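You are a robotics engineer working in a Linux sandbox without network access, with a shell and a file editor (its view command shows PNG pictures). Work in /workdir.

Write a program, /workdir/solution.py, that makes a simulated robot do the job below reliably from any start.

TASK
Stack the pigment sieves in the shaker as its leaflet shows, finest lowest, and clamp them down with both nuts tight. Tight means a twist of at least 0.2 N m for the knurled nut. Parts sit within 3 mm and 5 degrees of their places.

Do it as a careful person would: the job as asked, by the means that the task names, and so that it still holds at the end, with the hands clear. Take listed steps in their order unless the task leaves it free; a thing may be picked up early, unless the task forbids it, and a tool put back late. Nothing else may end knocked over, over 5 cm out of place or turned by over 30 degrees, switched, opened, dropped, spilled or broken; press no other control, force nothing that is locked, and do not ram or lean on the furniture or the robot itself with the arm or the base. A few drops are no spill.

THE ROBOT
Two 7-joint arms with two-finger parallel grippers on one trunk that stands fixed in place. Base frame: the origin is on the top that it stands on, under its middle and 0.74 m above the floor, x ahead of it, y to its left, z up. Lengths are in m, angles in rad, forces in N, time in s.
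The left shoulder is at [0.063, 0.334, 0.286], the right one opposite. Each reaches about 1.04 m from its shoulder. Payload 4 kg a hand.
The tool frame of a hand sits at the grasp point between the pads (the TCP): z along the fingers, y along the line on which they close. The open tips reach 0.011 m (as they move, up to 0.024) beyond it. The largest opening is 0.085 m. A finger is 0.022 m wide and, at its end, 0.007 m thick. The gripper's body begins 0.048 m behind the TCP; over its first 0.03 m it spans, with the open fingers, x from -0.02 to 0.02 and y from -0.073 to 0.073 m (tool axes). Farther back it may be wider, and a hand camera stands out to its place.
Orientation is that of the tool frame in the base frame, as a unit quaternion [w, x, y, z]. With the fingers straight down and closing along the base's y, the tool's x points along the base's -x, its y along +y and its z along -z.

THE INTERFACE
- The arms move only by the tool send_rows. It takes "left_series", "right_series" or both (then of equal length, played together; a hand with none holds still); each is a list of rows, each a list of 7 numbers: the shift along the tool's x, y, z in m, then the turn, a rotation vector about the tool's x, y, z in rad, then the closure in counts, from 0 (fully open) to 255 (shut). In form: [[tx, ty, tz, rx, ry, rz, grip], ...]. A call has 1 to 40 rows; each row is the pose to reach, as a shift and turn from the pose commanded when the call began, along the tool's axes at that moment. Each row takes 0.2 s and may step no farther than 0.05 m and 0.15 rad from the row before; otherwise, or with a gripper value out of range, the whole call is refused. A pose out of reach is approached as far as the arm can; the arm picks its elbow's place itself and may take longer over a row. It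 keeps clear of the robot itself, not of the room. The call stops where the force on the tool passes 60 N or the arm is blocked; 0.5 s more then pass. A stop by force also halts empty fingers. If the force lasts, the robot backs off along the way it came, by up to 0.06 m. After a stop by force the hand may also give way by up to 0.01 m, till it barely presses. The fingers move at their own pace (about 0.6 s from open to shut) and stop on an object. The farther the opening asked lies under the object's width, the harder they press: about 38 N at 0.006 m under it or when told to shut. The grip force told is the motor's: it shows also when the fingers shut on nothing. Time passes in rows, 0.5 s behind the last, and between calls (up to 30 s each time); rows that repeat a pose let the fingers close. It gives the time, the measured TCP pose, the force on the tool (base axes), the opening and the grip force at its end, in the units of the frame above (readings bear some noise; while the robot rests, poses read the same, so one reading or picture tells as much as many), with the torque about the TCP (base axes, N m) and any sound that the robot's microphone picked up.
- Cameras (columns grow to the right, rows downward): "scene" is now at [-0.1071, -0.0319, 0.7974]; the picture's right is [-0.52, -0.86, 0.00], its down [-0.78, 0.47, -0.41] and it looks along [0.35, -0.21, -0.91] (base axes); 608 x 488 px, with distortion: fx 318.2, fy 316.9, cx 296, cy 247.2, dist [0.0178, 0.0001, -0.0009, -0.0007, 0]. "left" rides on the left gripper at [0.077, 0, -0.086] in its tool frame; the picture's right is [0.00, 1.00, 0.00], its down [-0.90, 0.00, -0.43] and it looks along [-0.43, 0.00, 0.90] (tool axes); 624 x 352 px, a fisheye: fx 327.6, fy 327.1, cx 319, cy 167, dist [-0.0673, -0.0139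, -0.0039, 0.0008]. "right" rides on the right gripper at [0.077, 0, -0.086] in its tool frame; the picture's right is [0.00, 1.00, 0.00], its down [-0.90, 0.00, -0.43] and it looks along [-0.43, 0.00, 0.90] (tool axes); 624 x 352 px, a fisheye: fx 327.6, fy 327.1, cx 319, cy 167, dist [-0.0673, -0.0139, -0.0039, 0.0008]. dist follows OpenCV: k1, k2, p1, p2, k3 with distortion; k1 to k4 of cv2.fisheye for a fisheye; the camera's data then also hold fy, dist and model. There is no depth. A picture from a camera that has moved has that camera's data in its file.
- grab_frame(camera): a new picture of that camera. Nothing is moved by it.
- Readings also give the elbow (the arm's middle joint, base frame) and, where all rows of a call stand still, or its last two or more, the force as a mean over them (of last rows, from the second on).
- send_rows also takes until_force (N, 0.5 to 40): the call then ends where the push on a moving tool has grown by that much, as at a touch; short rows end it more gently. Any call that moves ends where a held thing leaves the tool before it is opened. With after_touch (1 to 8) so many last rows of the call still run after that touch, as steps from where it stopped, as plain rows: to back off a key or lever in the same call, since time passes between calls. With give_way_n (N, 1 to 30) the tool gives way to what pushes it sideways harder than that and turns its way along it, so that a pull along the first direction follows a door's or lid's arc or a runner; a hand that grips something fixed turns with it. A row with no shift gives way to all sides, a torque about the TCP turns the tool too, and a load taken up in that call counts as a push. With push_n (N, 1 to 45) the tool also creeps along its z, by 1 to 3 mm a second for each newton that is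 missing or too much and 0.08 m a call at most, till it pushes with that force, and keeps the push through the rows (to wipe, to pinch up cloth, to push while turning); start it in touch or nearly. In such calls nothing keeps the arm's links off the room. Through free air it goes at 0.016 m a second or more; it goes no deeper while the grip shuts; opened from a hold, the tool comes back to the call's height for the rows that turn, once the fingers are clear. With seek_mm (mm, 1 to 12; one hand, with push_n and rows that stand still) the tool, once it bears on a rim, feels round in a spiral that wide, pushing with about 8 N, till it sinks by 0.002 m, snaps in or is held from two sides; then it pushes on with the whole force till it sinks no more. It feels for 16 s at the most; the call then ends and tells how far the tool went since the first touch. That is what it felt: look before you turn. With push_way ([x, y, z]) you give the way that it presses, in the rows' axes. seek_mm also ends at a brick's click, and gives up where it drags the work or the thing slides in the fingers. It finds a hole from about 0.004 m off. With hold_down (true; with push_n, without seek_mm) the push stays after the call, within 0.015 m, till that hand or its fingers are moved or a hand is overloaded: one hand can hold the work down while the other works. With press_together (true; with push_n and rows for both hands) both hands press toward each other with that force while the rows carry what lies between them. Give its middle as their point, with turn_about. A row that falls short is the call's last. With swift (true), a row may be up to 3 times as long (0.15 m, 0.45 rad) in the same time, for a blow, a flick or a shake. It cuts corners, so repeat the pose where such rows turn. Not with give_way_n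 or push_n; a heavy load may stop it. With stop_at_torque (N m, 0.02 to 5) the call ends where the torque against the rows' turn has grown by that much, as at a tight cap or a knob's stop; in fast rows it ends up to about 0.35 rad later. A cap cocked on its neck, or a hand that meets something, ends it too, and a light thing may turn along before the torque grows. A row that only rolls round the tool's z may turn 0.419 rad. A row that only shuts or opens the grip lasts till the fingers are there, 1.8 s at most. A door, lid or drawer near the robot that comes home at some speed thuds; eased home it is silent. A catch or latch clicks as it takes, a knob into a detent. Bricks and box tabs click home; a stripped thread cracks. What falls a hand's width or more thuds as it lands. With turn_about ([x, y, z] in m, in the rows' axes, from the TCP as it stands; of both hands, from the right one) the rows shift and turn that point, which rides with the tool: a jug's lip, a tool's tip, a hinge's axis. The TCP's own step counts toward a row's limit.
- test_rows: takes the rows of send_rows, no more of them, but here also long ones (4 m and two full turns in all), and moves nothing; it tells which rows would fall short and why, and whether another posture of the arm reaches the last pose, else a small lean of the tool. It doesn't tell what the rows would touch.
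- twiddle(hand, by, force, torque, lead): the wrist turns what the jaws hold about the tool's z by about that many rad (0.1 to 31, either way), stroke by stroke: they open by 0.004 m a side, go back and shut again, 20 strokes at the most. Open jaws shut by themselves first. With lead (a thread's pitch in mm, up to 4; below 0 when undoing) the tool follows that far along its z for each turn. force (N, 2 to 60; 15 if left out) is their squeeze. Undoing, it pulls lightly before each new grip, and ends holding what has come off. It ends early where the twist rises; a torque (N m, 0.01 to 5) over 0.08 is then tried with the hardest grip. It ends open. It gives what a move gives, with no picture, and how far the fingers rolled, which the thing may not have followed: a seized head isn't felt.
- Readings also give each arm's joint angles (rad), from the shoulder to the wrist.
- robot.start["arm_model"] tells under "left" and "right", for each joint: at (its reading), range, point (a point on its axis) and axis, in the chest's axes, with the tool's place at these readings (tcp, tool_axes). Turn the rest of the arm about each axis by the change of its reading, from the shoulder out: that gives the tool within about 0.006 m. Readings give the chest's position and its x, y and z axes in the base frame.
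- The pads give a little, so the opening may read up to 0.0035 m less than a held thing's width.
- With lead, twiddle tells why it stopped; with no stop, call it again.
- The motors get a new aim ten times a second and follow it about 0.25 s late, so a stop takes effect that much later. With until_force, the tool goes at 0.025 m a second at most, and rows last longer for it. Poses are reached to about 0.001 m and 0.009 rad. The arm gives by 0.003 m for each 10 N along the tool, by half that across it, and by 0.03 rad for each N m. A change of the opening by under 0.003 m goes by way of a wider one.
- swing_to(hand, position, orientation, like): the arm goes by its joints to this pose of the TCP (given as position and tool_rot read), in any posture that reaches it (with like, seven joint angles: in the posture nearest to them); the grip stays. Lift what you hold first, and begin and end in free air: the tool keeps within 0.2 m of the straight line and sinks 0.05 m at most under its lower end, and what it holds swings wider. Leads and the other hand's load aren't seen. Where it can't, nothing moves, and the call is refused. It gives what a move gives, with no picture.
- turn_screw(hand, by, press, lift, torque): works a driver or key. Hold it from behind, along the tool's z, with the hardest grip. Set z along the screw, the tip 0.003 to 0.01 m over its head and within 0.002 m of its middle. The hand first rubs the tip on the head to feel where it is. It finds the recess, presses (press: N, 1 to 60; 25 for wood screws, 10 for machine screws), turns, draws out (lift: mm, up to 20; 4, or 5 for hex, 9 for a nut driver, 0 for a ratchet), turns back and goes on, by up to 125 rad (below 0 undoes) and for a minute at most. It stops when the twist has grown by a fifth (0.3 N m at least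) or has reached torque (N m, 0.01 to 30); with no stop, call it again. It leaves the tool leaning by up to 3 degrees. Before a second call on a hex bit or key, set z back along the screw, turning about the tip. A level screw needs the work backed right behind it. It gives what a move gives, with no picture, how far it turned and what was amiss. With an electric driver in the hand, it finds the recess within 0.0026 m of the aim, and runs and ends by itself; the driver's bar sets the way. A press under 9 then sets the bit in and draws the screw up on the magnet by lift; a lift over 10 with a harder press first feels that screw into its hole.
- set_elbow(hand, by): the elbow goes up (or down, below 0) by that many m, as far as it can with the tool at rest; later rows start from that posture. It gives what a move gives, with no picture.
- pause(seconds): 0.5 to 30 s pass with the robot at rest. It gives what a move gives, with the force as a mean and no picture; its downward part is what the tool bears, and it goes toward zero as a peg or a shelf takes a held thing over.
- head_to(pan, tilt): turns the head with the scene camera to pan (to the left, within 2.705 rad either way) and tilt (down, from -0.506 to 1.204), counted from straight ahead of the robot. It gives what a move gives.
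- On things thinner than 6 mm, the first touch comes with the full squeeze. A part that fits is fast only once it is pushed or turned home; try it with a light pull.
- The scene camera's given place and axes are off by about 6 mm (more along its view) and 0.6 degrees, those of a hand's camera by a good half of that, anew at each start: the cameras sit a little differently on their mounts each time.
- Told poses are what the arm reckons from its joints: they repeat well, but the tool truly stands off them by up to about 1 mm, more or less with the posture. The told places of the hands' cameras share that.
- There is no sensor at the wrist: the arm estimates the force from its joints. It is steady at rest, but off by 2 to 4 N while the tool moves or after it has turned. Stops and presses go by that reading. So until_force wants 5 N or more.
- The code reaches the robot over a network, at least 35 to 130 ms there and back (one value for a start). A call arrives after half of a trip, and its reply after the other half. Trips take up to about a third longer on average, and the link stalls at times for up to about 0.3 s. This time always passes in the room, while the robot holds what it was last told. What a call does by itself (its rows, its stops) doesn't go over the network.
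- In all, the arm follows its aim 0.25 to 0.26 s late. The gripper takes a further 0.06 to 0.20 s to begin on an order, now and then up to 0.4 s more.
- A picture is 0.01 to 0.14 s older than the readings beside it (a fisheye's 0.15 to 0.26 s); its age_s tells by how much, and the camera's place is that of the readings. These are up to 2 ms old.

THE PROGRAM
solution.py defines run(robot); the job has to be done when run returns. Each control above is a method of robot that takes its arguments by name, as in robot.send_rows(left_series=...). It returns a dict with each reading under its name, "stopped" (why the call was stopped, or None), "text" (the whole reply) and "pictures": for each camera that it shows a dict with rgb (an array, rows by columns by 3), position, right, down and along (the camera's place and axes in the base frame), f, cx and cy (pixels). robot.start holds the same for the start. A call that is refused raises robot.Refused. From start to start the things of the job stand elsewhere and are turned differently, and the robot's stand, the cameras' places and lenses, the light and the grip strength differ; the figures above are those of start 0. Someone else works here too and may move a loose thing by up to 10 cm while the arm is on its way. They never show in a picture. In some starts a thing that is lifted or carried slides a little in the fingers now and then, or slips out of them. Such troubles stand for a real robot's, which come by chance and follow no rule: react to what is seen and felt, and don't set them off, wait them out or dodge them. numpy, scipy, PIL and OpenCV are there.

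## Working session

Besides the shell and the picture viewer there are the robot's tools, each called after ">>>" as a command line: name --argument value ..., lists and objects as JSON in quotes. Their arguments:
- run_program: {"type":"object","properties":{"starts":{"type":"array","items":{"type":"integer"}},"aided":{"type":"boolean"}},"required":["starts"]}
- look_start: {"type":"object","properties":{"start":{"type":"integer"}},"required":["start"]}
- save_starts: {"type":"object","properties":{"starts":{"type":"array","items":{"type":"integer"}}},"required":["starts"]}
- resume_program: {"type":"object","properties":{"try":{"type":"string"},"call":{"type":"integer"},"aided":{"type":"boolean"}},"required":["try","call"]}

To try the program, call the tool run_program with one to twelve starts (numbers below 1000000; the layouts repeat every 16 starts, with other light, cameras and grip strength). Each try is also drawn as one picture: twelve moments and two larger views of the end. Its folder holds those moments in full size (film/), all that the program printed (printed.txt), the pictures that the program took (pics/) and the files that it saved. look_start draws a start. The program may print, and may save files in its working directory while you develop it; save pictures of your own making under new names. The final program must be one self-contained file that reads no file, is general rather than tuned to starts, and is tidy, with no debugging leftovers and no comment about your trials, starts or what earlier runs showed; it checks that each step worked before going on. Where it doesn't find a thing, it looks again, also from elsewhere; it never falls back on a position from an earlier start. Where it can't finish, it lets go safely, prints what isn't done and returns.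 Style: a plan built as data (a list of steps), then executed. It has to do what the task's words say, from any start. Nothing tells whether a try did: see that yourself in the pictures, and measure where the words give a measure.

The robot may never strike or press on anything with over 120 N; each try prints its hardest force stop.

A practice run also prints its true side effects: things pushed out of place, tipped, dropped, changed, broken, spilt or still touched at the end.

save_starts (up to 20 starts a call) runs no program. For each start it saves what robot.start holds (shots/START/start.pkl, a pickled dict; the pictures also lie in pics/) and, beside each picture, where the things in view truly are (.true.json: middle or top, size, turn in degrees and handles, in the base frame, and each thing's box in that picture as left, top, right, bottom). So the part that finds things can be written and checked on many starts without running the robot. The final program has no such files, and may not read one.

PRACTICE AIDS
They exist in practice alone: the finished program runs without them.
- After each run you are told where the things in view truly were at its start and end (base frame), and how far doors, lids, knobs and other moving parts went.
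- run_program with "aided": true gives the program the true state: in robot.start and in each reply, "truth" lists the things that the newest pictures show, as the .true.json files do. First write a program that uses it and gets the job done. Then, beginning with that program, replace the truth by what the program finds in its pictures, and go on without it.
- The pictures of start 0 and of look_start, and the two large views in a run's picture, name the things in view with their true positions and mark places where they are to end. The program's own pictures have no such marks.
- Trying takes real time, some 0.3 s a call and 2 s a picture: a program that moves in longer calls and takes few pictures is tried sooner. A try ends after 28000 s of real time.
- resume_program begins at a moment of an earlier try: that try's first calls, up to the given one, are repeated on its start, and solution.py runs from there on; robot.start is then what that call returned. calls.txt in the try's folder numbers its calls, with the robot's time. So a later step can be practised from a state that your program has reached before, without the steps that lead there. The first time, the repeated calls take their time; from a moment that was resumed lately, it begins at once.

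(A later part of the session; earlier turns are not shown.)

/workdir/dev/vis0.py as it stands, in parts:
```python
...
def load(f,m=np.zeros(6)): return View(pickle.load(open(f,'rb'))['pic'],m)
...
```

View /workdir/v/a.png

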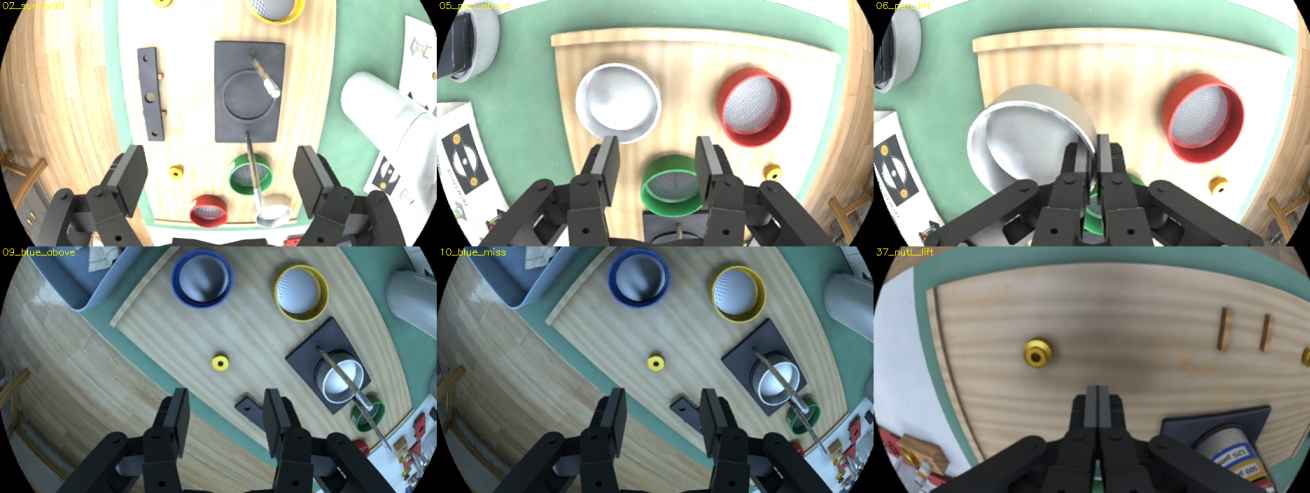

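```bash
cd /workdir && ls -la . dev runs | head -100 && cat dev/lib0.py && cat dev/vis0.py
```

```text
.:
total 40
drwxr-xr-x  8 agent agent 4096 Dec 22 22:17 .
drwxr-xr-x 22 root  root  4096 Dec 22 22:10 ..
drwxr-xr-x  2 agent agent 4096 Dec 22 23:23 dev
drwxr-xr-x  2 agent agent 4096 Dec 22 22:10 pics
drwxr-xr-x 17 agent agent 4096 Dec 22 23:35 runs
drwxr-xr-x 62 agent agent 4096 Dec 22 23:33 shots
-rw-r--r--  1 agent agent 6917 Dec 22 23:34 solution.py
drwxr-xr-x  3 agent agent 4096 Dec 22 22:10 start0
drwxr-xr-x  2 agent agent 4096 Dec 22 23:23 v

dev:
total 40
drwxr-xr-x 2 agent agent 4096 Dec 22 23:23 .
drwxr-xr-x 8 agent agent 4096 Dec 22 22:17 ..
-rw-r--r-- 1 agent agent 1705 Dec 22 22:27 ba0.py
-rw-r--r-- 1 agent agent 1509 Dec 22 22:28 ba1.py
-rw-r--r-- 1 agent agent 1232 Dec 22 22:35 kin.py
-rwxr-xr-x 1 agent agent  210 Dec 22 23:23 lg.sh
-rw-r--r-- 1 agent agent 3159 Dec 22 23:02 lib0.py
-rw-r--r-- 1 agent agent  176 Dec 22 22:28 m0.npy
-rw-r--r-- 1 agent agent  812 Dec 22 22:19 mont.py
-rw-r--r-- 1 agent agent 1943 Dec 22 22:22 vis0.py

runs:
total 68
drwxr-xr-x 17 agent agent 4096 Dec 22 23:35 .
drwxr-xr-x  8 agent agent 4096 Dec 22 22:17 ..
drwxr-xr-x  4 agent agent 4096 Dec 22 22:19 002_start0
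drwxr-xr-x  4 agent agent 4096 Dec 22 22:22 003_start0
drwxr-xr-x  4 agent agent 4096 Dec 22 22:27 004_start0
drwxr-xr-x  4 agent agent 4096 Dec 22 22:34 005_start0
drwxr-xr-x  4 agent agent 4096 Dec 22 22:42 006_start0
drwxr-xr-x  4 agent agent 4096 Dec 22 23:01 007_start0
drwxr-xr-x  4 agent agent 4096 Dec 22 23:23 008_start0
drwxr-xr-x  4 agent agent 4096 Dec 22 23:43 011_start19
drwxr-xr-x  4 agent agent 4096 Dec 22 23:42 011_start25
drwxr-xr-x  4 agent agent 4096 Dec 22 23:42 011_start27
drwxr-xr-x  4 agent agent 4096 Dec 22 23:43 011_start39
drwxr-xr-x  4 agent agent 4096 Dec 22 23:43 011_start42
drwxr-xr-x  4 agent agent 4096 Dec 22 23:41 011_start43
drwxr-xr-x  4 agent agent 4096 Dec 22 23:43 011_start49
drwxr-xr-x  4 agent agent 4096 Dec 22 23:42 011_start58
import numpy as np, cv2, pickle
from scipy.spatial.transform import Rotation as Rot
def qmat(q): return Rot.from_quat([q[1],q[2],q[3],q[0]]).as_matrix()
DOWN=np.diag([-1.,1,-1])
def down(yaw=0,pitch=0): return Rot.from_euler('z',yaw,degrees=True).as_matrix()@DOWN@Rot.from_euler('y',pitch,degrees=True).as_matrix()
def LOG(*a): print(*a,file=open('log.txt','a'))
class Arm:
    def __init__(s,robot,hand):
        s.r=robot;s.h=hand;s.last=robot.start;s.grip=0;s.sync();s.n=0
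    def sync(s):
        s.p=s.pos;s.R=s.rot
    @property
    def pos(s): return np.array(s.last[s.h+'_position'])
    @property
    def rot(s): return qmat(s.last[s.h+'_tool_rot'])
    def move(s,p=None,R=None,grip=None,step=0.04,turn=0.14,hold=0,verbose=False,**kw):
        p=s.p if p is None else np.array(p,float);R=s.R if R is None else R
        if grip is not None: s.grip=grip
        while True:
            d=s.R.T@(p-s.p);w=Rot.from_matrix(s.R.T@R).as_rotvec()
            n=max(1,int(np.ceil(max(np.linalg.norm(d)/step,np.linalg.norm(w)/turn))))
            m=min(n,40-hold)
            rows=[[*(d*i/n),*(w*i/n),s.grip] for i in range(1,m+1)]
            rows+=[rows[-1]]*hold
            rows=[[float(x) for x in r] for r in rows]
            s.last=s.r.send_rows(**{s.h+'_series':rows},**kw)
            s.p=s.p+s.R@d*m/n;s.R=s.R@Rot.from_rotvec(w*m/n).as_matrix()
            s.log()
            if verbose: print(s.last['text'])
            if s.last['stopped'] or np.linalg.norm(s.pos-s.p)>0.004 or Rot.from_matrix(s.rot@s.R.T).magnitude()>0.03:
                LOG('SHORT',s.last['stopped'],s.last['text'][-300:] if 0 else '');s.sync();break
            if m==n:break
        return s.last
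    def log(s):
        l=s.last;h=s.h
        LOG(f"t={l['time_s']} {h} p={s.pos} err={np.round((s.pos-s.p)*1000,1)} rerr={np.round(np.degrees(Rot.from_matrix(s.rot@s.R.T).as_rotvec()),2)} F={l[h+'_contact_force']} T={l[h+'_torque']} op={l[h+'_opening']} gf={l[h+'_gripper_force']} q={l[h+'_joint angles']} stop={l['stopped']}")
    def snap(s,name,cam=None):
        cam=cam or s.h
        s.last=s.r.pause(seconds=0.6)
        r=s.r.grab_frame(camera=cam)
        pickle.dump(dict(pic=r['pictures'][cam],p=s.pos,R=s.rot,truth=r.get('truth'),opening=s.last[s.h+'_opening']),open(name+'.pkl','wb'))
        return r

    def go(s,p,R=None,n=3,tol=.0003,**kw):
        R=s.R if R is None else R
        for i in range(n):
            s.sync();s.move(p,R,**kw)
            if np.linalg.norm(s.pos-p)<tol or s.last['stopped']: break
        s.R=R
def tr(a,names,near,rel=True):
    r=a.r.grab_frame(camera='right')
    ts=[t for t in r['truth'] if any(n in t['name'] for n in names)]
    t=min(ts,key=lambda t:np.linalg.norm(np.array(t['centre'])-near))
    LOG('   ',t['name'],t['centre'],t['yaw'],t['tilt'],t['foot_top_z'],'rel',np.round((t['centre']-a.pos)*1000,1),[(u['name'][-4:],u['centre'],u['yaw'],u['tilt']) for u in r['truth'] if u['name'][-4:] in('base',' bar')])
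    return np.array(t['centre'])
def extra(r): LOG('EXTRA',{k:v for k,v in r.items() if not k.startswith(('left','right','chest','head','stopped in','time')) and k not in('text','truth','pictures')})
import numpy as np, cv2, pickle
from scipy.spatial.transform import Rotation as Rot
from scipy.optimize import least_squares
from scipy.ndimage import map_coordinates, gaussian_filter1d
class View:
    def __init__(s,pic,mount=np.zeros(6)):
        s.pic=pic;s.rgb=pic['rgb']
        s.R0=Rot.from_matrix(np.column_stack([pic['right'],pic['down'],pic['along']])).as_matrix();s.t0=np.array(pic['position'])
        s.set(mount)
        s.lab=cv2.cvtColor(s.rgb.astype(np.float32)/255,cv2.COLOR_RGB2Lab)
    def set(s,m):
        s.R=s.R0@Rot.from_rotvec(m[3:]).as_matrix();s.t=s.t0+s.R0@m[:3];return s
    def project(s,P):
        c=(np.asarray(P)-s.t)@s.R;r=np.hypot(c[...,0],c[...,1])+1e-12;th=np.arctan2(r,c[...,2]);k=s.pic['dist'];t2=th*th
        d=th*(1+t2*(k[0]+t2*(k[1]+t2*(k[2]+t2*k[3]))))/r
        return np.stack([s.pic['cx']+s.pic['f']*d*c[...,0],s.pic['cy']+s.pic['fy']*d*c[...,1]],-1)
    def rays(s,uv):
        uv=np.asarray(uv,float);x=(uv[...,0]-s.pic['cx'])/s.pic['f'];y=(uv[...,1]-s.pic['cy'])/s.pic['fy'];d=np.hypot(x,y)+1e-12;th=d.copy();k=s.pic['dist']
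        for _ in range(12):
            t2=th*th;th=d/(1+t2*(k[0]+t2*(k[1]+t2*(k[2]+t2*k[3]))))
        return np.stack([np.sin(th)*x/d,np.sin(th)*y/d,np.cos(th)],-1)@s.R.T
    def on(s,uv,z):
        r=s.rays(uv);return s.t+r*((z-s.t[2])/r[...,2])[...,None]
    def ortho(s,c,z,half,res):
        g=np.arange(-half,half+res/2,res);X,Y=np.meshgrid(c[0]+g,c[1]+g,indexing='ij')
        uv=s.project(np.stack([X,Y,np.full_like(X,z)],-1)).astype(np.float32)
        return cv2.remap(s.rgb,uv[...,0],uv[...,1],cv2.INTER_CUBIC)
def circ(c,r,n=120):
    a=np.linspace(0,2*np.pi,n,endpoint=False);return np.asarray(c)+r*np.stack([np.cos(a),np.sin(a),0*a],-1)
def load(f,m=np.zeros(6)): return View(pickle.load(open(f,'rb'))['pic'],m)
def sample(img,uv):
    uv=uv.astype(np.float32);return cv2.remap(img,uv[...,0],uv[...,1],cv2.INTER_CUBIC,borderMode=cv2.BORDER_REPLICATE)
```

```bash
cd /workdir && cat solution.py | tail -n +120; cat dev/mont.py; cat dev/ba1.py; cat dev/kin.py; cat dev/lg.sh
```

```text
        a.go([*a.pos[:2],a.pos[2]+.045],R,n=1);look(a,n+'_after')
        top+=.026
import sys,pickle,cv2,numpy as np
def load(f):
    if f.endswith('.pkl'):
        d=pickle.load(open(f,'rb'));return d['pic']['rgb'][...,::-1].copy()
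    return cv2.imread(f)
def mont(ims,cols=2,scale=1):
    h=max(i.shape[0] for i in ims);w=max(i.shape[1] for i in ims)
    rows=-(-len(ims)//cols);M=np.zeros((rows*h,cols*w,3),np.uint8)
    for k,i in enumerate(ims): M[k//cols*h:k//cols*h+i.shape[0],k%cols*w:k%cols*w+i.shape[1]]=i
    return cv2.resize(M,None,fx=scale,fy=scale,interpolation=cv2.INTER_CUBIC if scale>1 else cv2.INTER_AREA)
if __name__=='__main__':
    out,cols,scale=sys.argv[1],int(sys.argv[2]),float(sys.argv[3])
    ims=[]
    for f in sys.argv[4:]:
        i=load(f);cv2.putText(i,f.split('/')[-1][:-4],(3,12),0,0.45,(0,255,255),1);ims.append(i)
    cv2.imwrite(out,mont(ims,cols,scale))
from vis0 import *
from mont import mont
import glob
fs=sorted(glob.glob('../runs/004_start0/*.pkl'));V=[load(f) for f in fs]
nuts=np.array([[.391,-.474,.024],[.391,-.186,.024]])
obs=[]
for f,v in zip(fs,V):
    for k,c in enumerate(nuts):
        uv=v.project(c)
        if not(40<uv[0]<590 and 15<uv[1]<200 or 230<uv[0]<400 and 15<uv[1]<320): continue
        res=.0002;o=v.ortho(c,c[2],.025,res).astype(np.float32)
        y=((o[...,0]+o[...,1])/2-o[...,2])/(o.sum(2)+10)
        m=(y>.2).astype(np.uint8)
        if m.sum()<3000: continue
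        g=np.log(o[...,0]+o[...,1]+30)
        r=np.hypot(*np.mgrid[-40:41,-40:41])*res
        K=np.where(r<.0042,-1/(r<.0042).sum(),np.where(r<.0065,1/((r>=.0042)&(r<.0065)).sum(),0))
        sc=cv2.filter2D(g,-1,K);sc[:75]=sc[-75:]=sc[:,:75]=sc[:,-75:]=0
        i,j=np.unravel_index(sc.argmax(),sc.shape)
        p=c+[i*res-.025,j*res-.025,0]
        obs.append((v,k,v.project(p),f))
def res(x,intr):
    out=[]
    for v,k,uv,f in obs:
        v.set(x[:6])
        u=v.project(np.r_[x[6+3*k:8+3*k],.024])
        if intr: u=(u-[319,167])*(1+x[12])+[319,167]+x[13:15]*1000
        out.append(u-uv)
    return np.ravel(out)
for intr in (0,1):
    r=least_squares(res,np.r_[np.zeros(6),nuts.ravel(),0,0,0],args=(intr,),loss='soft_l1',x_scale=.001)
    np.set_printoptions(suppress=True,linewidth=150)
    print(len(obs),np.round(r.x*1000,2),np.median(abs(r.fun)),r.fun.std())
    print(np.round(r.fun.reshape(-1,2).T,1))
    if not intr: np.save('m0.npy',r.x[:6])
import numpy as np,pickle
from scipy.spatial.transform import Rotation as Rot
from scipy.optimize import least_squares
from lib0 import down
S=pickle.load(open('/workdir/shots/0/start.pkl','rb'))
def fk(h,q):
    m=S['arm_model'][h];p=np.array(m['tcp']);R=np.array(m['tool_axes']).T
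    for i in range(6,-1,-1):
        r=Rot.from_rotvec(np.array(m['axis'][i])*(q[i]-m['at'][i])).as_matrix();o=np.array(m['point'][i])
        p=o+r@(p-o);R=r@R
    return p+S['chest position'],R
def ik(h,p,R,q0):
    def f(q):
        P,RR=fk(h,q);return np.r_[(P-p)*10,Rot.from_matrix(RR@R.T).as_rotvec(),.01*(q[2]-q0[2])]
    r=least_squares(f,q0);return r.x,np.abs(r.fun[:6]).max()
if __name__=='__main__':
    np.set_printoptions(precision=2,suppress=True)
    for q3 in (0,):
        q0=np.array([0,.3,q3,2.3,0,.5,-.8])
        for x,z,y,t in [(.271,.1,135,0),(.271,.075,135,0),(.271,.049,135,0),(.271,.049,135,-5),(.271,.049,135,-8),(.271,.075,135,-5),(.308,.049,90,0),(.308,.06,90,0),(.308,.086,90,0)]:
            print(x,z,y,t,*ik('right',np.array([x,-.33,z]),down(y,t),q0))
        for p in [(.241,-.475,.037),(.261,-.19,.037),(.278,-.475,.05),(.298,-.19,.05),(.201,-.575,.047)]:
            print(p,*ik('right',np.array(p),down(90),q0))
#!/bin/bash
d=$(ls -d /workdir/runs/* | tail -1)
sed -E 's/ q=\[[^]]*\]//; s/ rerr=\[[^]]*\]//; s/ +/ /g; s/ stop=None//; s/ right//; s/\(right hand\): the force.*//; s/\[ /[/g; s/ \]/]/g; s/, /,/g' $d/log.txt
```

```bash
cd /workdir && sed -n 50,130p solution.py; ls runs/011_start58 runs/004_start0 runs/006_start0 runs/007_start0 runs/008_start0
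```

```text
def tr(a,names,near,rel=True):
    r=a.r.grab_frame(camera='right')
    ts=[t for t in r['truth'] if any(n in t['name'] for n in names)]
    t=min(ts,key=lambda t:np.linalg.norm(np.array(t['centre'])-near))
    LOG('   ',t['name'],t['centre'],t['yaw'],t['tilt'],t['foot_top_z'],'rel',np.round((t['centre']-a.pos)*1000,1),[(u['name'][-4:],u['centre'],u['yaw'],u['tilt']) for u in r['truth'] if u['name'][-4:] in('base',' bar')])
    return np.array(t['centre'])
def extra(r): LOG('EXTRA',{k:v for k,v in r.items() if not k.startswith(('left','right','chest','head','stopped in','time')) and k not in('text','truth','pictures')})
NAME=dict(pan='pan',blue='test',green='test',yellow='test',red='test',cover='cover',bar='bar',nutL='nut',nutR='nut',base='base')
P=dict(pan=[.206,-.085,.026],blue=[.321,-.575,.026],green=[.261,-.19,.026],yellow=[.241,-.475,.026],red=[.336,-.09,.026],cover=[0.201,-0.575,.026],bar=[.416,-.33,.023],nutL=[.391,-.186,.017],nutR=[.391,-.474,.017],base=[.271,-.33,.094])
P={k:np.array(v) for k,v in P.items()};T={}
def look(a,name,held=None):
    from scipy.optimize import linear_sum_assignment
    a.n+=1
    r=a.snap(f'{a.n:02d}_{name}')
    if held: P[held]=a.pos-[0,0,.02]
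    ks=list(P);ts=r['truth']
    C=np.array([[np.linalg.norm(P[k]-t['centre'])**.5 if NAME[k] in t['name'] else 9 for t in ts] for k in ks])
    for i,j in zip(*linear_sum_assignment(C)):
        if C[i,j]<9:
            k=ks[i]
            if k!=held and C[i,j]**2>.004: print(f'[{a.last["time_s"]}] {name}: MOVED',k,P[k],ts[j]['centre'],ts[j]['yaw'],ts[j]['tilt'])
            P[k]=np.array(ts[j]['centre']);T[k]=ts[j]
    pickle.dump(T,open(f'{a.n:02d}_{name}.true','wb'))
def run(robot):
    a=Arm(robot,'right');l=Arm(robot,'left')
    l.move([0.42,0.25,0.36])
    for y in (0,90,180,270):
        R=down(y);a.go(np.array([.31,-.33,.24])+.04*R[:,0],R,n=1);look(a,f'survey{y}')
    top=.055
    for n in list(P)[:-1]:
        ring=NAME[n] in('pan','test')
        for att in range(3):
            LOG('==',n)
            def pose():
                y=90 if P[n][1]<-.32 else 270
                if n=='bar': y=T[n]['yaw']%180
                if n[:3]=='nut' or n=='cover': y=180
                return P[n][:2]+([.036,0] if ring else 0),down(y)
            a.go([*a.pos[:2],.23],n=1)
            for _ in range(3):
                p,R=pose();a.go([*p,.23],R,n=1,grip=120);a.go([*p,.13],R,n=1);look(a,n+'_above')
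                if np.linalg.norm(pose()[0]-p)<.003: break
            h=.02 if ring else dict(cover=.019,bar=.02).get(n,.019)
            a.go([*p,P[n][2]+h],R,n=1);a.move(grip=255);t0=a.last['time_s']
            if a.last['right_opening']<.001: print(n,'MISSED');a.go([*p,.2],R,n=1,grip=120);look(a,n+'_miss');continue
            rel0=R.T@(P[n]-a.pos);p0=a.pos
            B=P['base'][:2]+[0,dict(nutL=.06,nutR=-.06).get(n,0)]
            if n=='bar': R=down(90)
            zc=dict(cover=.169,bar=.166,nutL=.1845,nutR=.1845).get(n,top-.017)
            zpre=zc+h+dict(bar=.042).get(n,.028)
            q=B+([.036,0] if ring else 0)
            path=[[*p,.1],[.40,p[1],.1],[.40,B[1],.1],[.40,B[1],max(zpre,.1)],[*q,max(zpre,.1)]]
            lost=False
            for i,w in enumerate(path):
                a.go(w,R if i else a.R,n=1)
                if a.last['right_opening']<.001:
                    print(f'[{a.last["time_s"]}] {n} DROPPED leg {i} after {a.last["time_s"]-t0:.1f}s at',a.pos,'from',p0,(a.last['stopped'] or '')[:18]);lost=True;break
                if i in(0,4):
                    look(a,n+('_lift' if i==0 else '_pre'),n);rel=a.rot.T@(P[n]-a.pos)
                    if np.linalg.norm(rel-rel0)>.0025 or T[n]['tilt']>2: print(f'[{a.last["time_s"]}] {n} SLID leg {i}',np.round((rel-rel0)*1000,1),'tilt',T[n]['tilt'])
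                    rel0=rel
            if not lost: break
            P[n]=a.pos*[1,1,0];a.go([*a.pos[:2],.22],n=1,grip=120);look(a,n+'_lost')
            if T[n]['tilt']>10: print('GIVE UP');return
        g=np.r_[B,zc]-R@rel0
        a.go(g+[0,0,dict(bar=.027).get(n,.011)],R,n=2)
        a.go(g-[0,0,.004],R,n=1,until_force=6,step=.002)
        if a.pos[2]-g[2]>.0025 and n[:3]!='nut':
            print(n,'seek',np.round((a.pos-g)*1000,1));a.move(hold=3,push_n=6,seek_mm=2)
        a.move(grip=170 if ring else 120);P[n]=np.r_[B,zc]
        a.go([*a.pos[:2],a.pos[2]+.045],R,n=1);look(a,n+'_after')
        top+=.026
runs/004_start0:
bar180.pkl
bar180b.pkl
bar270b.pkl
bar90b.pkl
base0.pkl
base135.pkl
base180.pkl
base225.pkl
base270.pkl
base45.pkl
base90.pkl
blue180.pkl
blue180b.pkl
blue270b.pkl
blue90b.pkl
calls.txt
cover180.pkl
cover180b.pkl
cover270b.pkl
cover90b.pkl
film
film.png
green180.pkl
hi0.pkl
hi180.pkl
log.txt
nutL180.pkl
nutL180b.pkl
nutL270b.pkl
nutL90b.pkl
nutR180.pkl
pan180.pkl
pics
post180.pkl
post270.pkl
post90.pkl
postside.pkl
printed.txt
red180.pkl
solution.py
yellow180.pkl

runs/006_start0:
bar_at.pkl
bar_lift.pkl
bar_over.pkl
bar_pre.pkl
bar_set.pkl
blue_above.pkl
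blue_after.pkl
blue_lift.pkl
blue_over.pkl
blue_pre.pkl
blue_set.pkl
calls.txt
cover_above.pkl
cover_after.pkl
cover_lift.pkl
cover_over.pkl
cover_pre.pkl
cover_set.pkl
film
film.png
green_above.pkl
green_after.pkl
green_lift.pkl
green_over.pkl
green_pre.pkl
green_set.pkl
l2.txt
log.txt
pan_above.pkl
pan_after.pkl
pan_lift.pkl
pan_over.pkl
pan_pre.pkl
pan_set.pkl
pics
printed.txt
red_above.pkl
red_after.pkl
red_lift.pkl
red_over.pkl
red_pre.pkl
red_set.pkl
solution.py
yellow_above.pkl
yellow_after.pkl
yellow_lift.pkl
yellow_over.pkl
yellow_pre.pkl
yellow_set.pkl

runs/007_start0:
bar_after.pkl
bar_at.pkl
bar_lift.pkl
bar_over.pkl
bar_pre.pkl
bar_set.pkl
calls.txt
film
film.png
l2.txt
log.txt
nutL_above.pkl
nutL_after.pkl
nutL_lift.pkl
nutL_pre.pkl
nutL_seek.pkl
nutL_set.pkl
nutL_tw0.pkl
nutL_tw1.pkl
nutL_tw2.pkl
nutL_tw3.pkl
nutR_above.pkl
nutR_after.pkl
nutR_lift.pkl
nutR_pre.pkl
nutR_seek.pkl
nutR_set.pkl
nutR_tw0.pkl
nutR_tw1.pkl
nutR_tw2.pkl
nutR_tw3.pkl
pics
printed.txt
solution.py

runs/008_start0:
calls.txt
end.pkl
film
film.png
log.txt
nutL_above.pkl
nutL_after.pkl
nutL_lift.pkl
nutL_pre.pkl
nutL_set.pkl
nutL_tw0.pkl
nutL_tw1.pkl
nutR_above.pkl
nutR_after.pkl
nutR_lift.pkl
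nutR_pre.pkl
nutR_set.pkl
nutR_tw0.pkl
nutR_tw1.pkl
pics
printed.txt
solution.py

runs/011_start58:
01_survey0.pkl
01_survey0.true
02_survey90.pkl
02_survey90.true
03_survey180.pkl
03_survey180.true
04_survey270.pkl
04_survey270.true
05_pan_above.pkl
05_pan_above.true
06_pan_lift.pkl
06_pan_lift.true
07_pan_pre.pkl
07_pan_pre.true
08_pan_after.pkl
08_pan_after.true
09_blue_above.pkl
09_blue_above.true
10_blue_lift.pkl
10_blue_lift.true
11_blue_pre.pkl
11_blue_pre.true
12_blue_after.pkl
12_blue_after.true
13_green_above.pkl
13_green_above.true
14_green_lift.pkl
14_green_lift.true
15_green_pre.pkl
15_green_pre.true
16_green_after.pkl
16_green_after.true
17_yellow_above.pkl
17_yellow_above.true
18_yellow_lift.pkl
18_yellow_lift.true
19_yellow_pre.pkl
19_yellow_pre.true
20_yellow_after.pkl
20_yellow_after.true
21_red_above.pkl
21_red_above.true
22_red_lift.pkl
22_red_lift.true
23_red_pre.pkl
23_red_pre.true
24_red_after.pkl
24_red_after.true
25_cover_above.pkl
25_cover_above.true
26_cover_lift.pkl
26_cover_lift.true
27_cover_pre.pkl
27_cover_pre.true
28_cover_after.pkl
28_cover_after.true
29_bar_above.pkl
29_bar_above.true
30_bar_lift.pkl
30_bar_lift.true
31_bar_pre.pkl
31_bar_pre.true
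32_bar_after.pkl
32_bar_after.true
33_nutL_above.pkl
33_nutL_above.true
34_nutL_lift.pkl
34_nutL_lift.true
35_nutL_pre.pkl
35_nutL_pre.true
36_nutL_after.pkl
36_nutL_after.true
37_nutR_above.pkl
37_nutR_above.true
38_nutR_lift.pkl
38_nutR_lift.true
39_nutR_pre.pkl
39_nutR_pre.true
40_nutR_after.pkl
40_nutR_after.true
calls.txt
film
film.png
log.txt
pics
printed.txt
solution.py
```

View /workdir/start0/pics/000_scene.png

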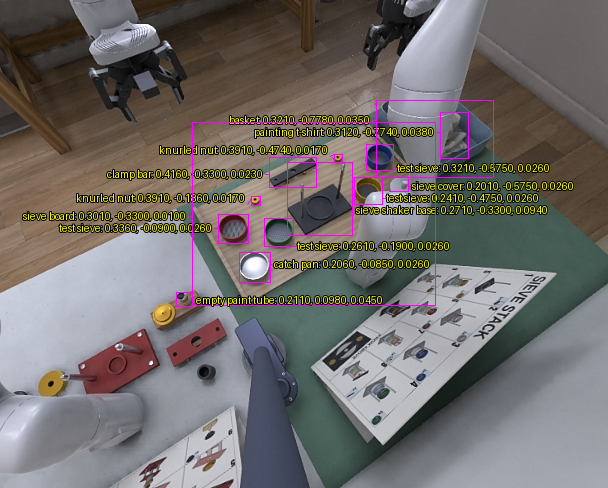

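```bash
cd /workdir && python dev/mont.py v/a.png 2 1 runs/011_start58/0[1-8]*.pkl && python dev/mont.py v/b.png 3 0.8 runs/011_start58/{13,15,16,23,24,25,27,28,29,31,32,33,34,35,36}*.pkl
```

```text
(no output)
```

View /workdir/v/a.png

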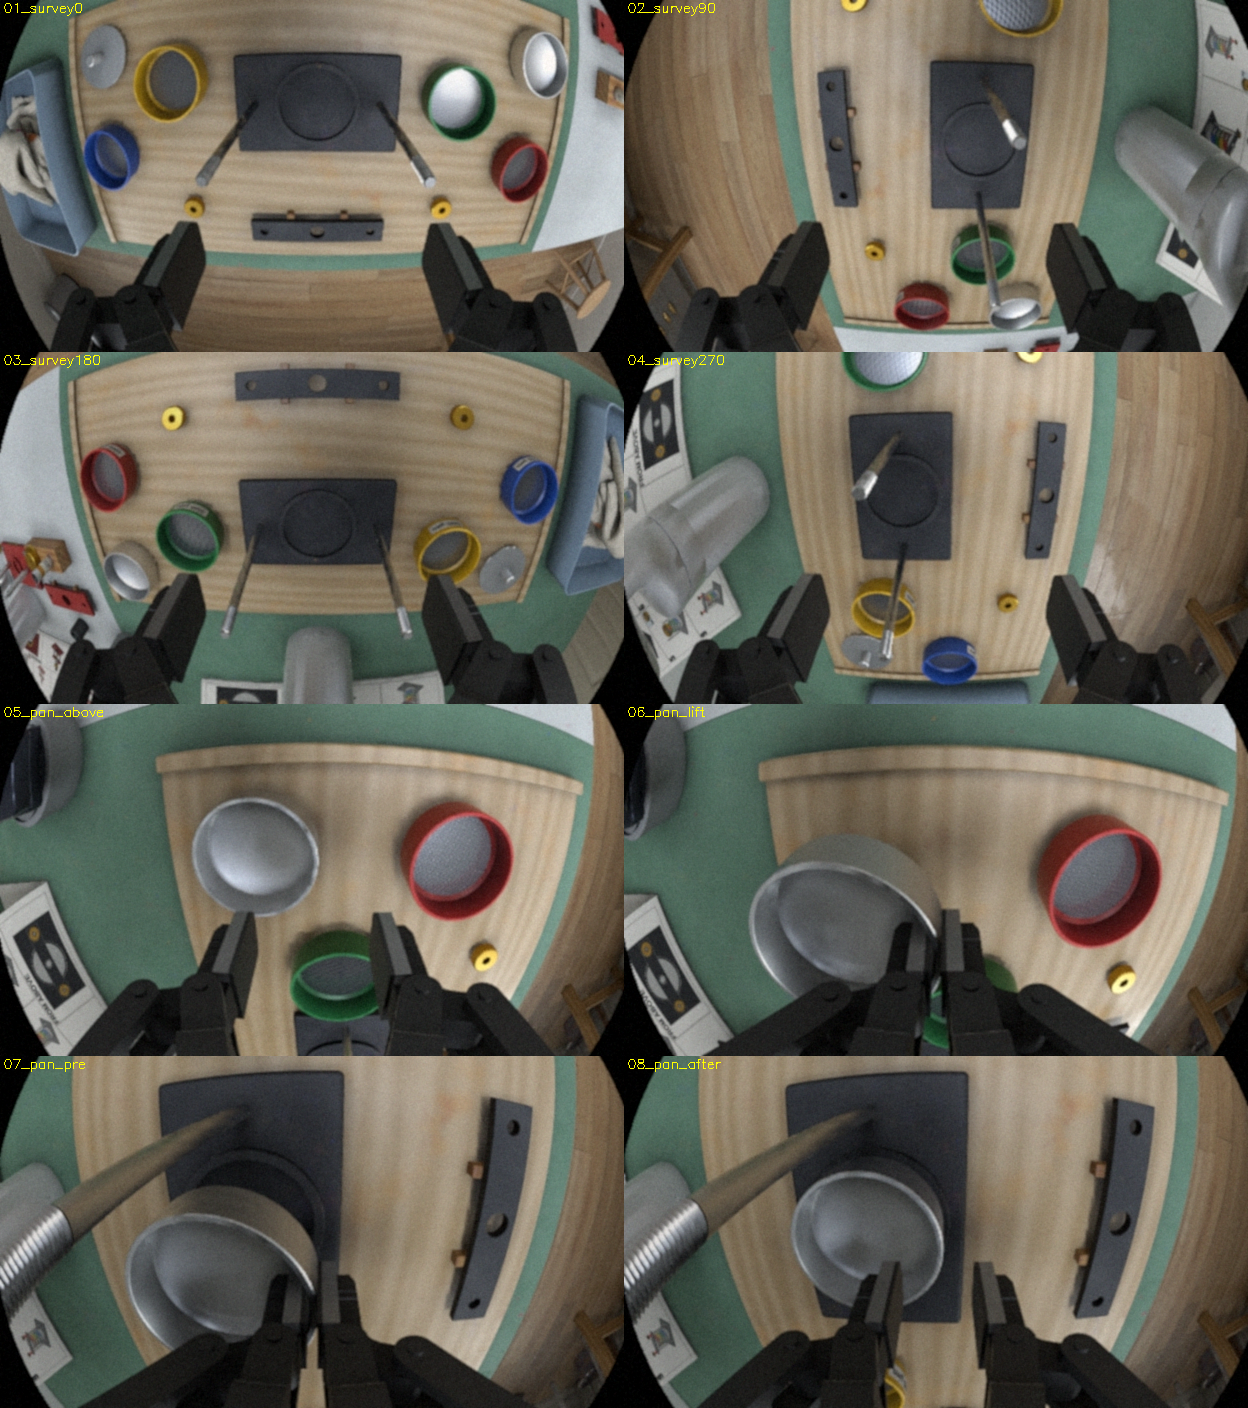

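View /workdir/v/b.png

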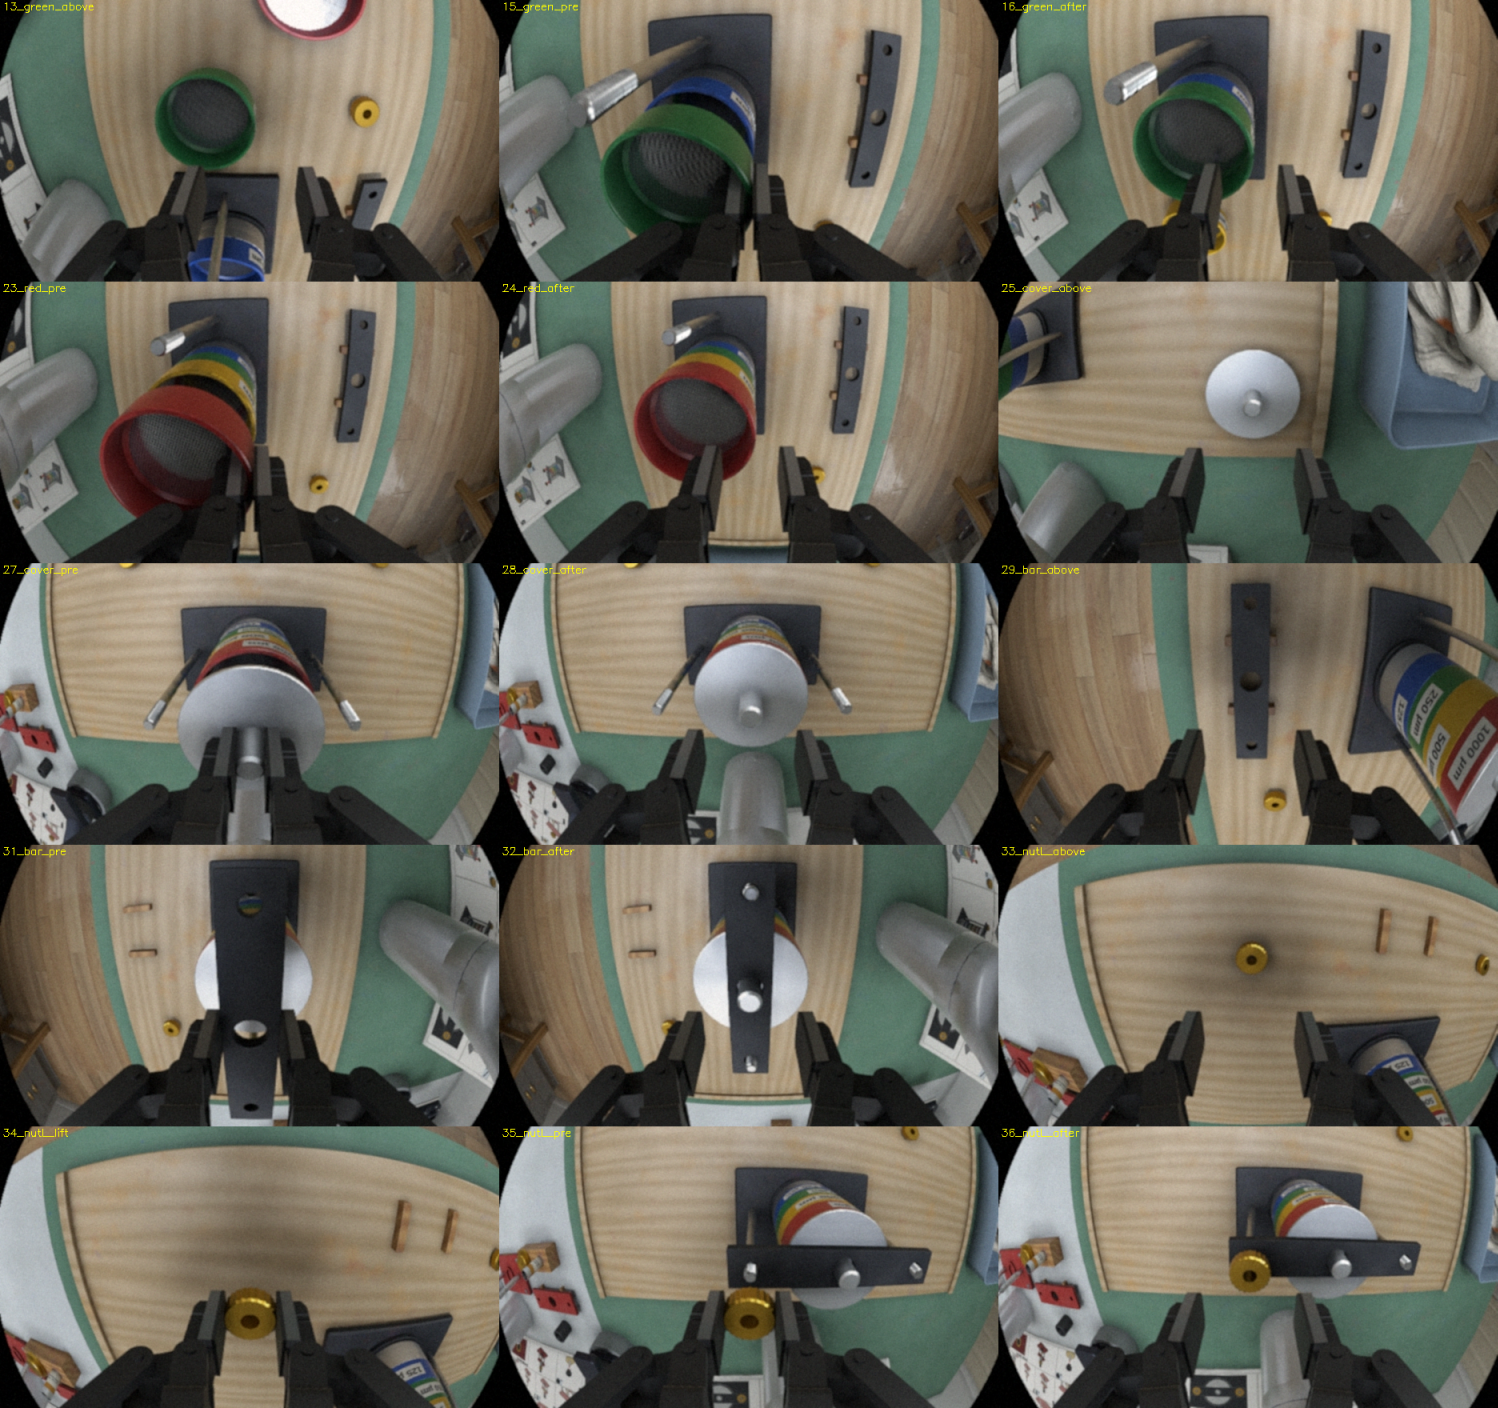

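```bash
cd /workdir && ls -lt v | head -40; ls runs/002_start0 runs/003_start0; cat start0/pics/000_scene.json | head -50; ls shots/0 shots/0/pics; python -c "
import json;d=json.load(open('shots/0/pics/000_scene.true.json'));
for t in d: print(t)"
```

```text
total 14144
-rw-r--r-- 1 agent agent 3320501 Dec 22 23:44 b.png
-rw-r--r-- 1 agent agent 2840620 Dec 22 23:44 a.png
-rw-r--r-- 1 agent agent   12610 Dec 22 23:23 l.txt
-rw-r--r-- 1 agent agent 1112269 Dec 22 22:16 leaf.png
-rw-r--r-- 1 agent agent 1841479 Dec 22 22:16 m3.png
-rw-r--r-- 1 agent agent 1775634 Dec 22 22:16 m2.png
-rw-r--r-- 1 agent agent 1787812 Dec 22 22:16 m1.png
-rw-r--r-- 1 agent agent 1776626 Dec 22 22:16 m0.png
runs/002_start0:
bar.pkl
base0.pkl
base180.pkl
base45.pkl
base90.pkl
blue.pkl
calls.txt
cover.pkl
film
film.png
nut.pkl
over.pkl
overL.pkl
overR.pkl
pan.pkl
pics
printed.txt
red.pkl
scene1.pkl
scene2.pkl
scene3.pkl
scene4.pkl
side.pkl
sideL.pkl
sideR.pkl
solution.py

runs/003_start0:
base180.pkl
calls.txt
closed.pkl
film
film.png
grip0.pkl
grip1.pkl
grip2.pkl
leaf1.pkl
log.txt
pan135.pkl
pan180.pkl
pan225.pkl
pan90.pkl
pics
printed.txt
side.pkl
side2.pkl
sideL.pkl
sideNut.pkl
sideR.pkl
solution.py
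{"position": [-0.1071, -0.0319, 0.7974], "right": [-0.5168, -0.8561, 0.0], "down": [-0.7818, 0.472, -0.4075], "along": [0.3488, -0.2106, -0.9132], "f": 318.2, "cx": 296.0, "cy": 247.2, "fy": 316.9, "dist": [0.0178, 0.0001, -0.0009, -0.0007, 0], "model": "radial", "age_s": 0.047}shots/0:
pics
start.pkl

shots/0/pics:
000_left.json
000_left.png
000_left.true.json
000_right.json
000_right.png
000_right.true.json
000_scene.json
000_scene.png
000_scene.true.json
time_s
things
```

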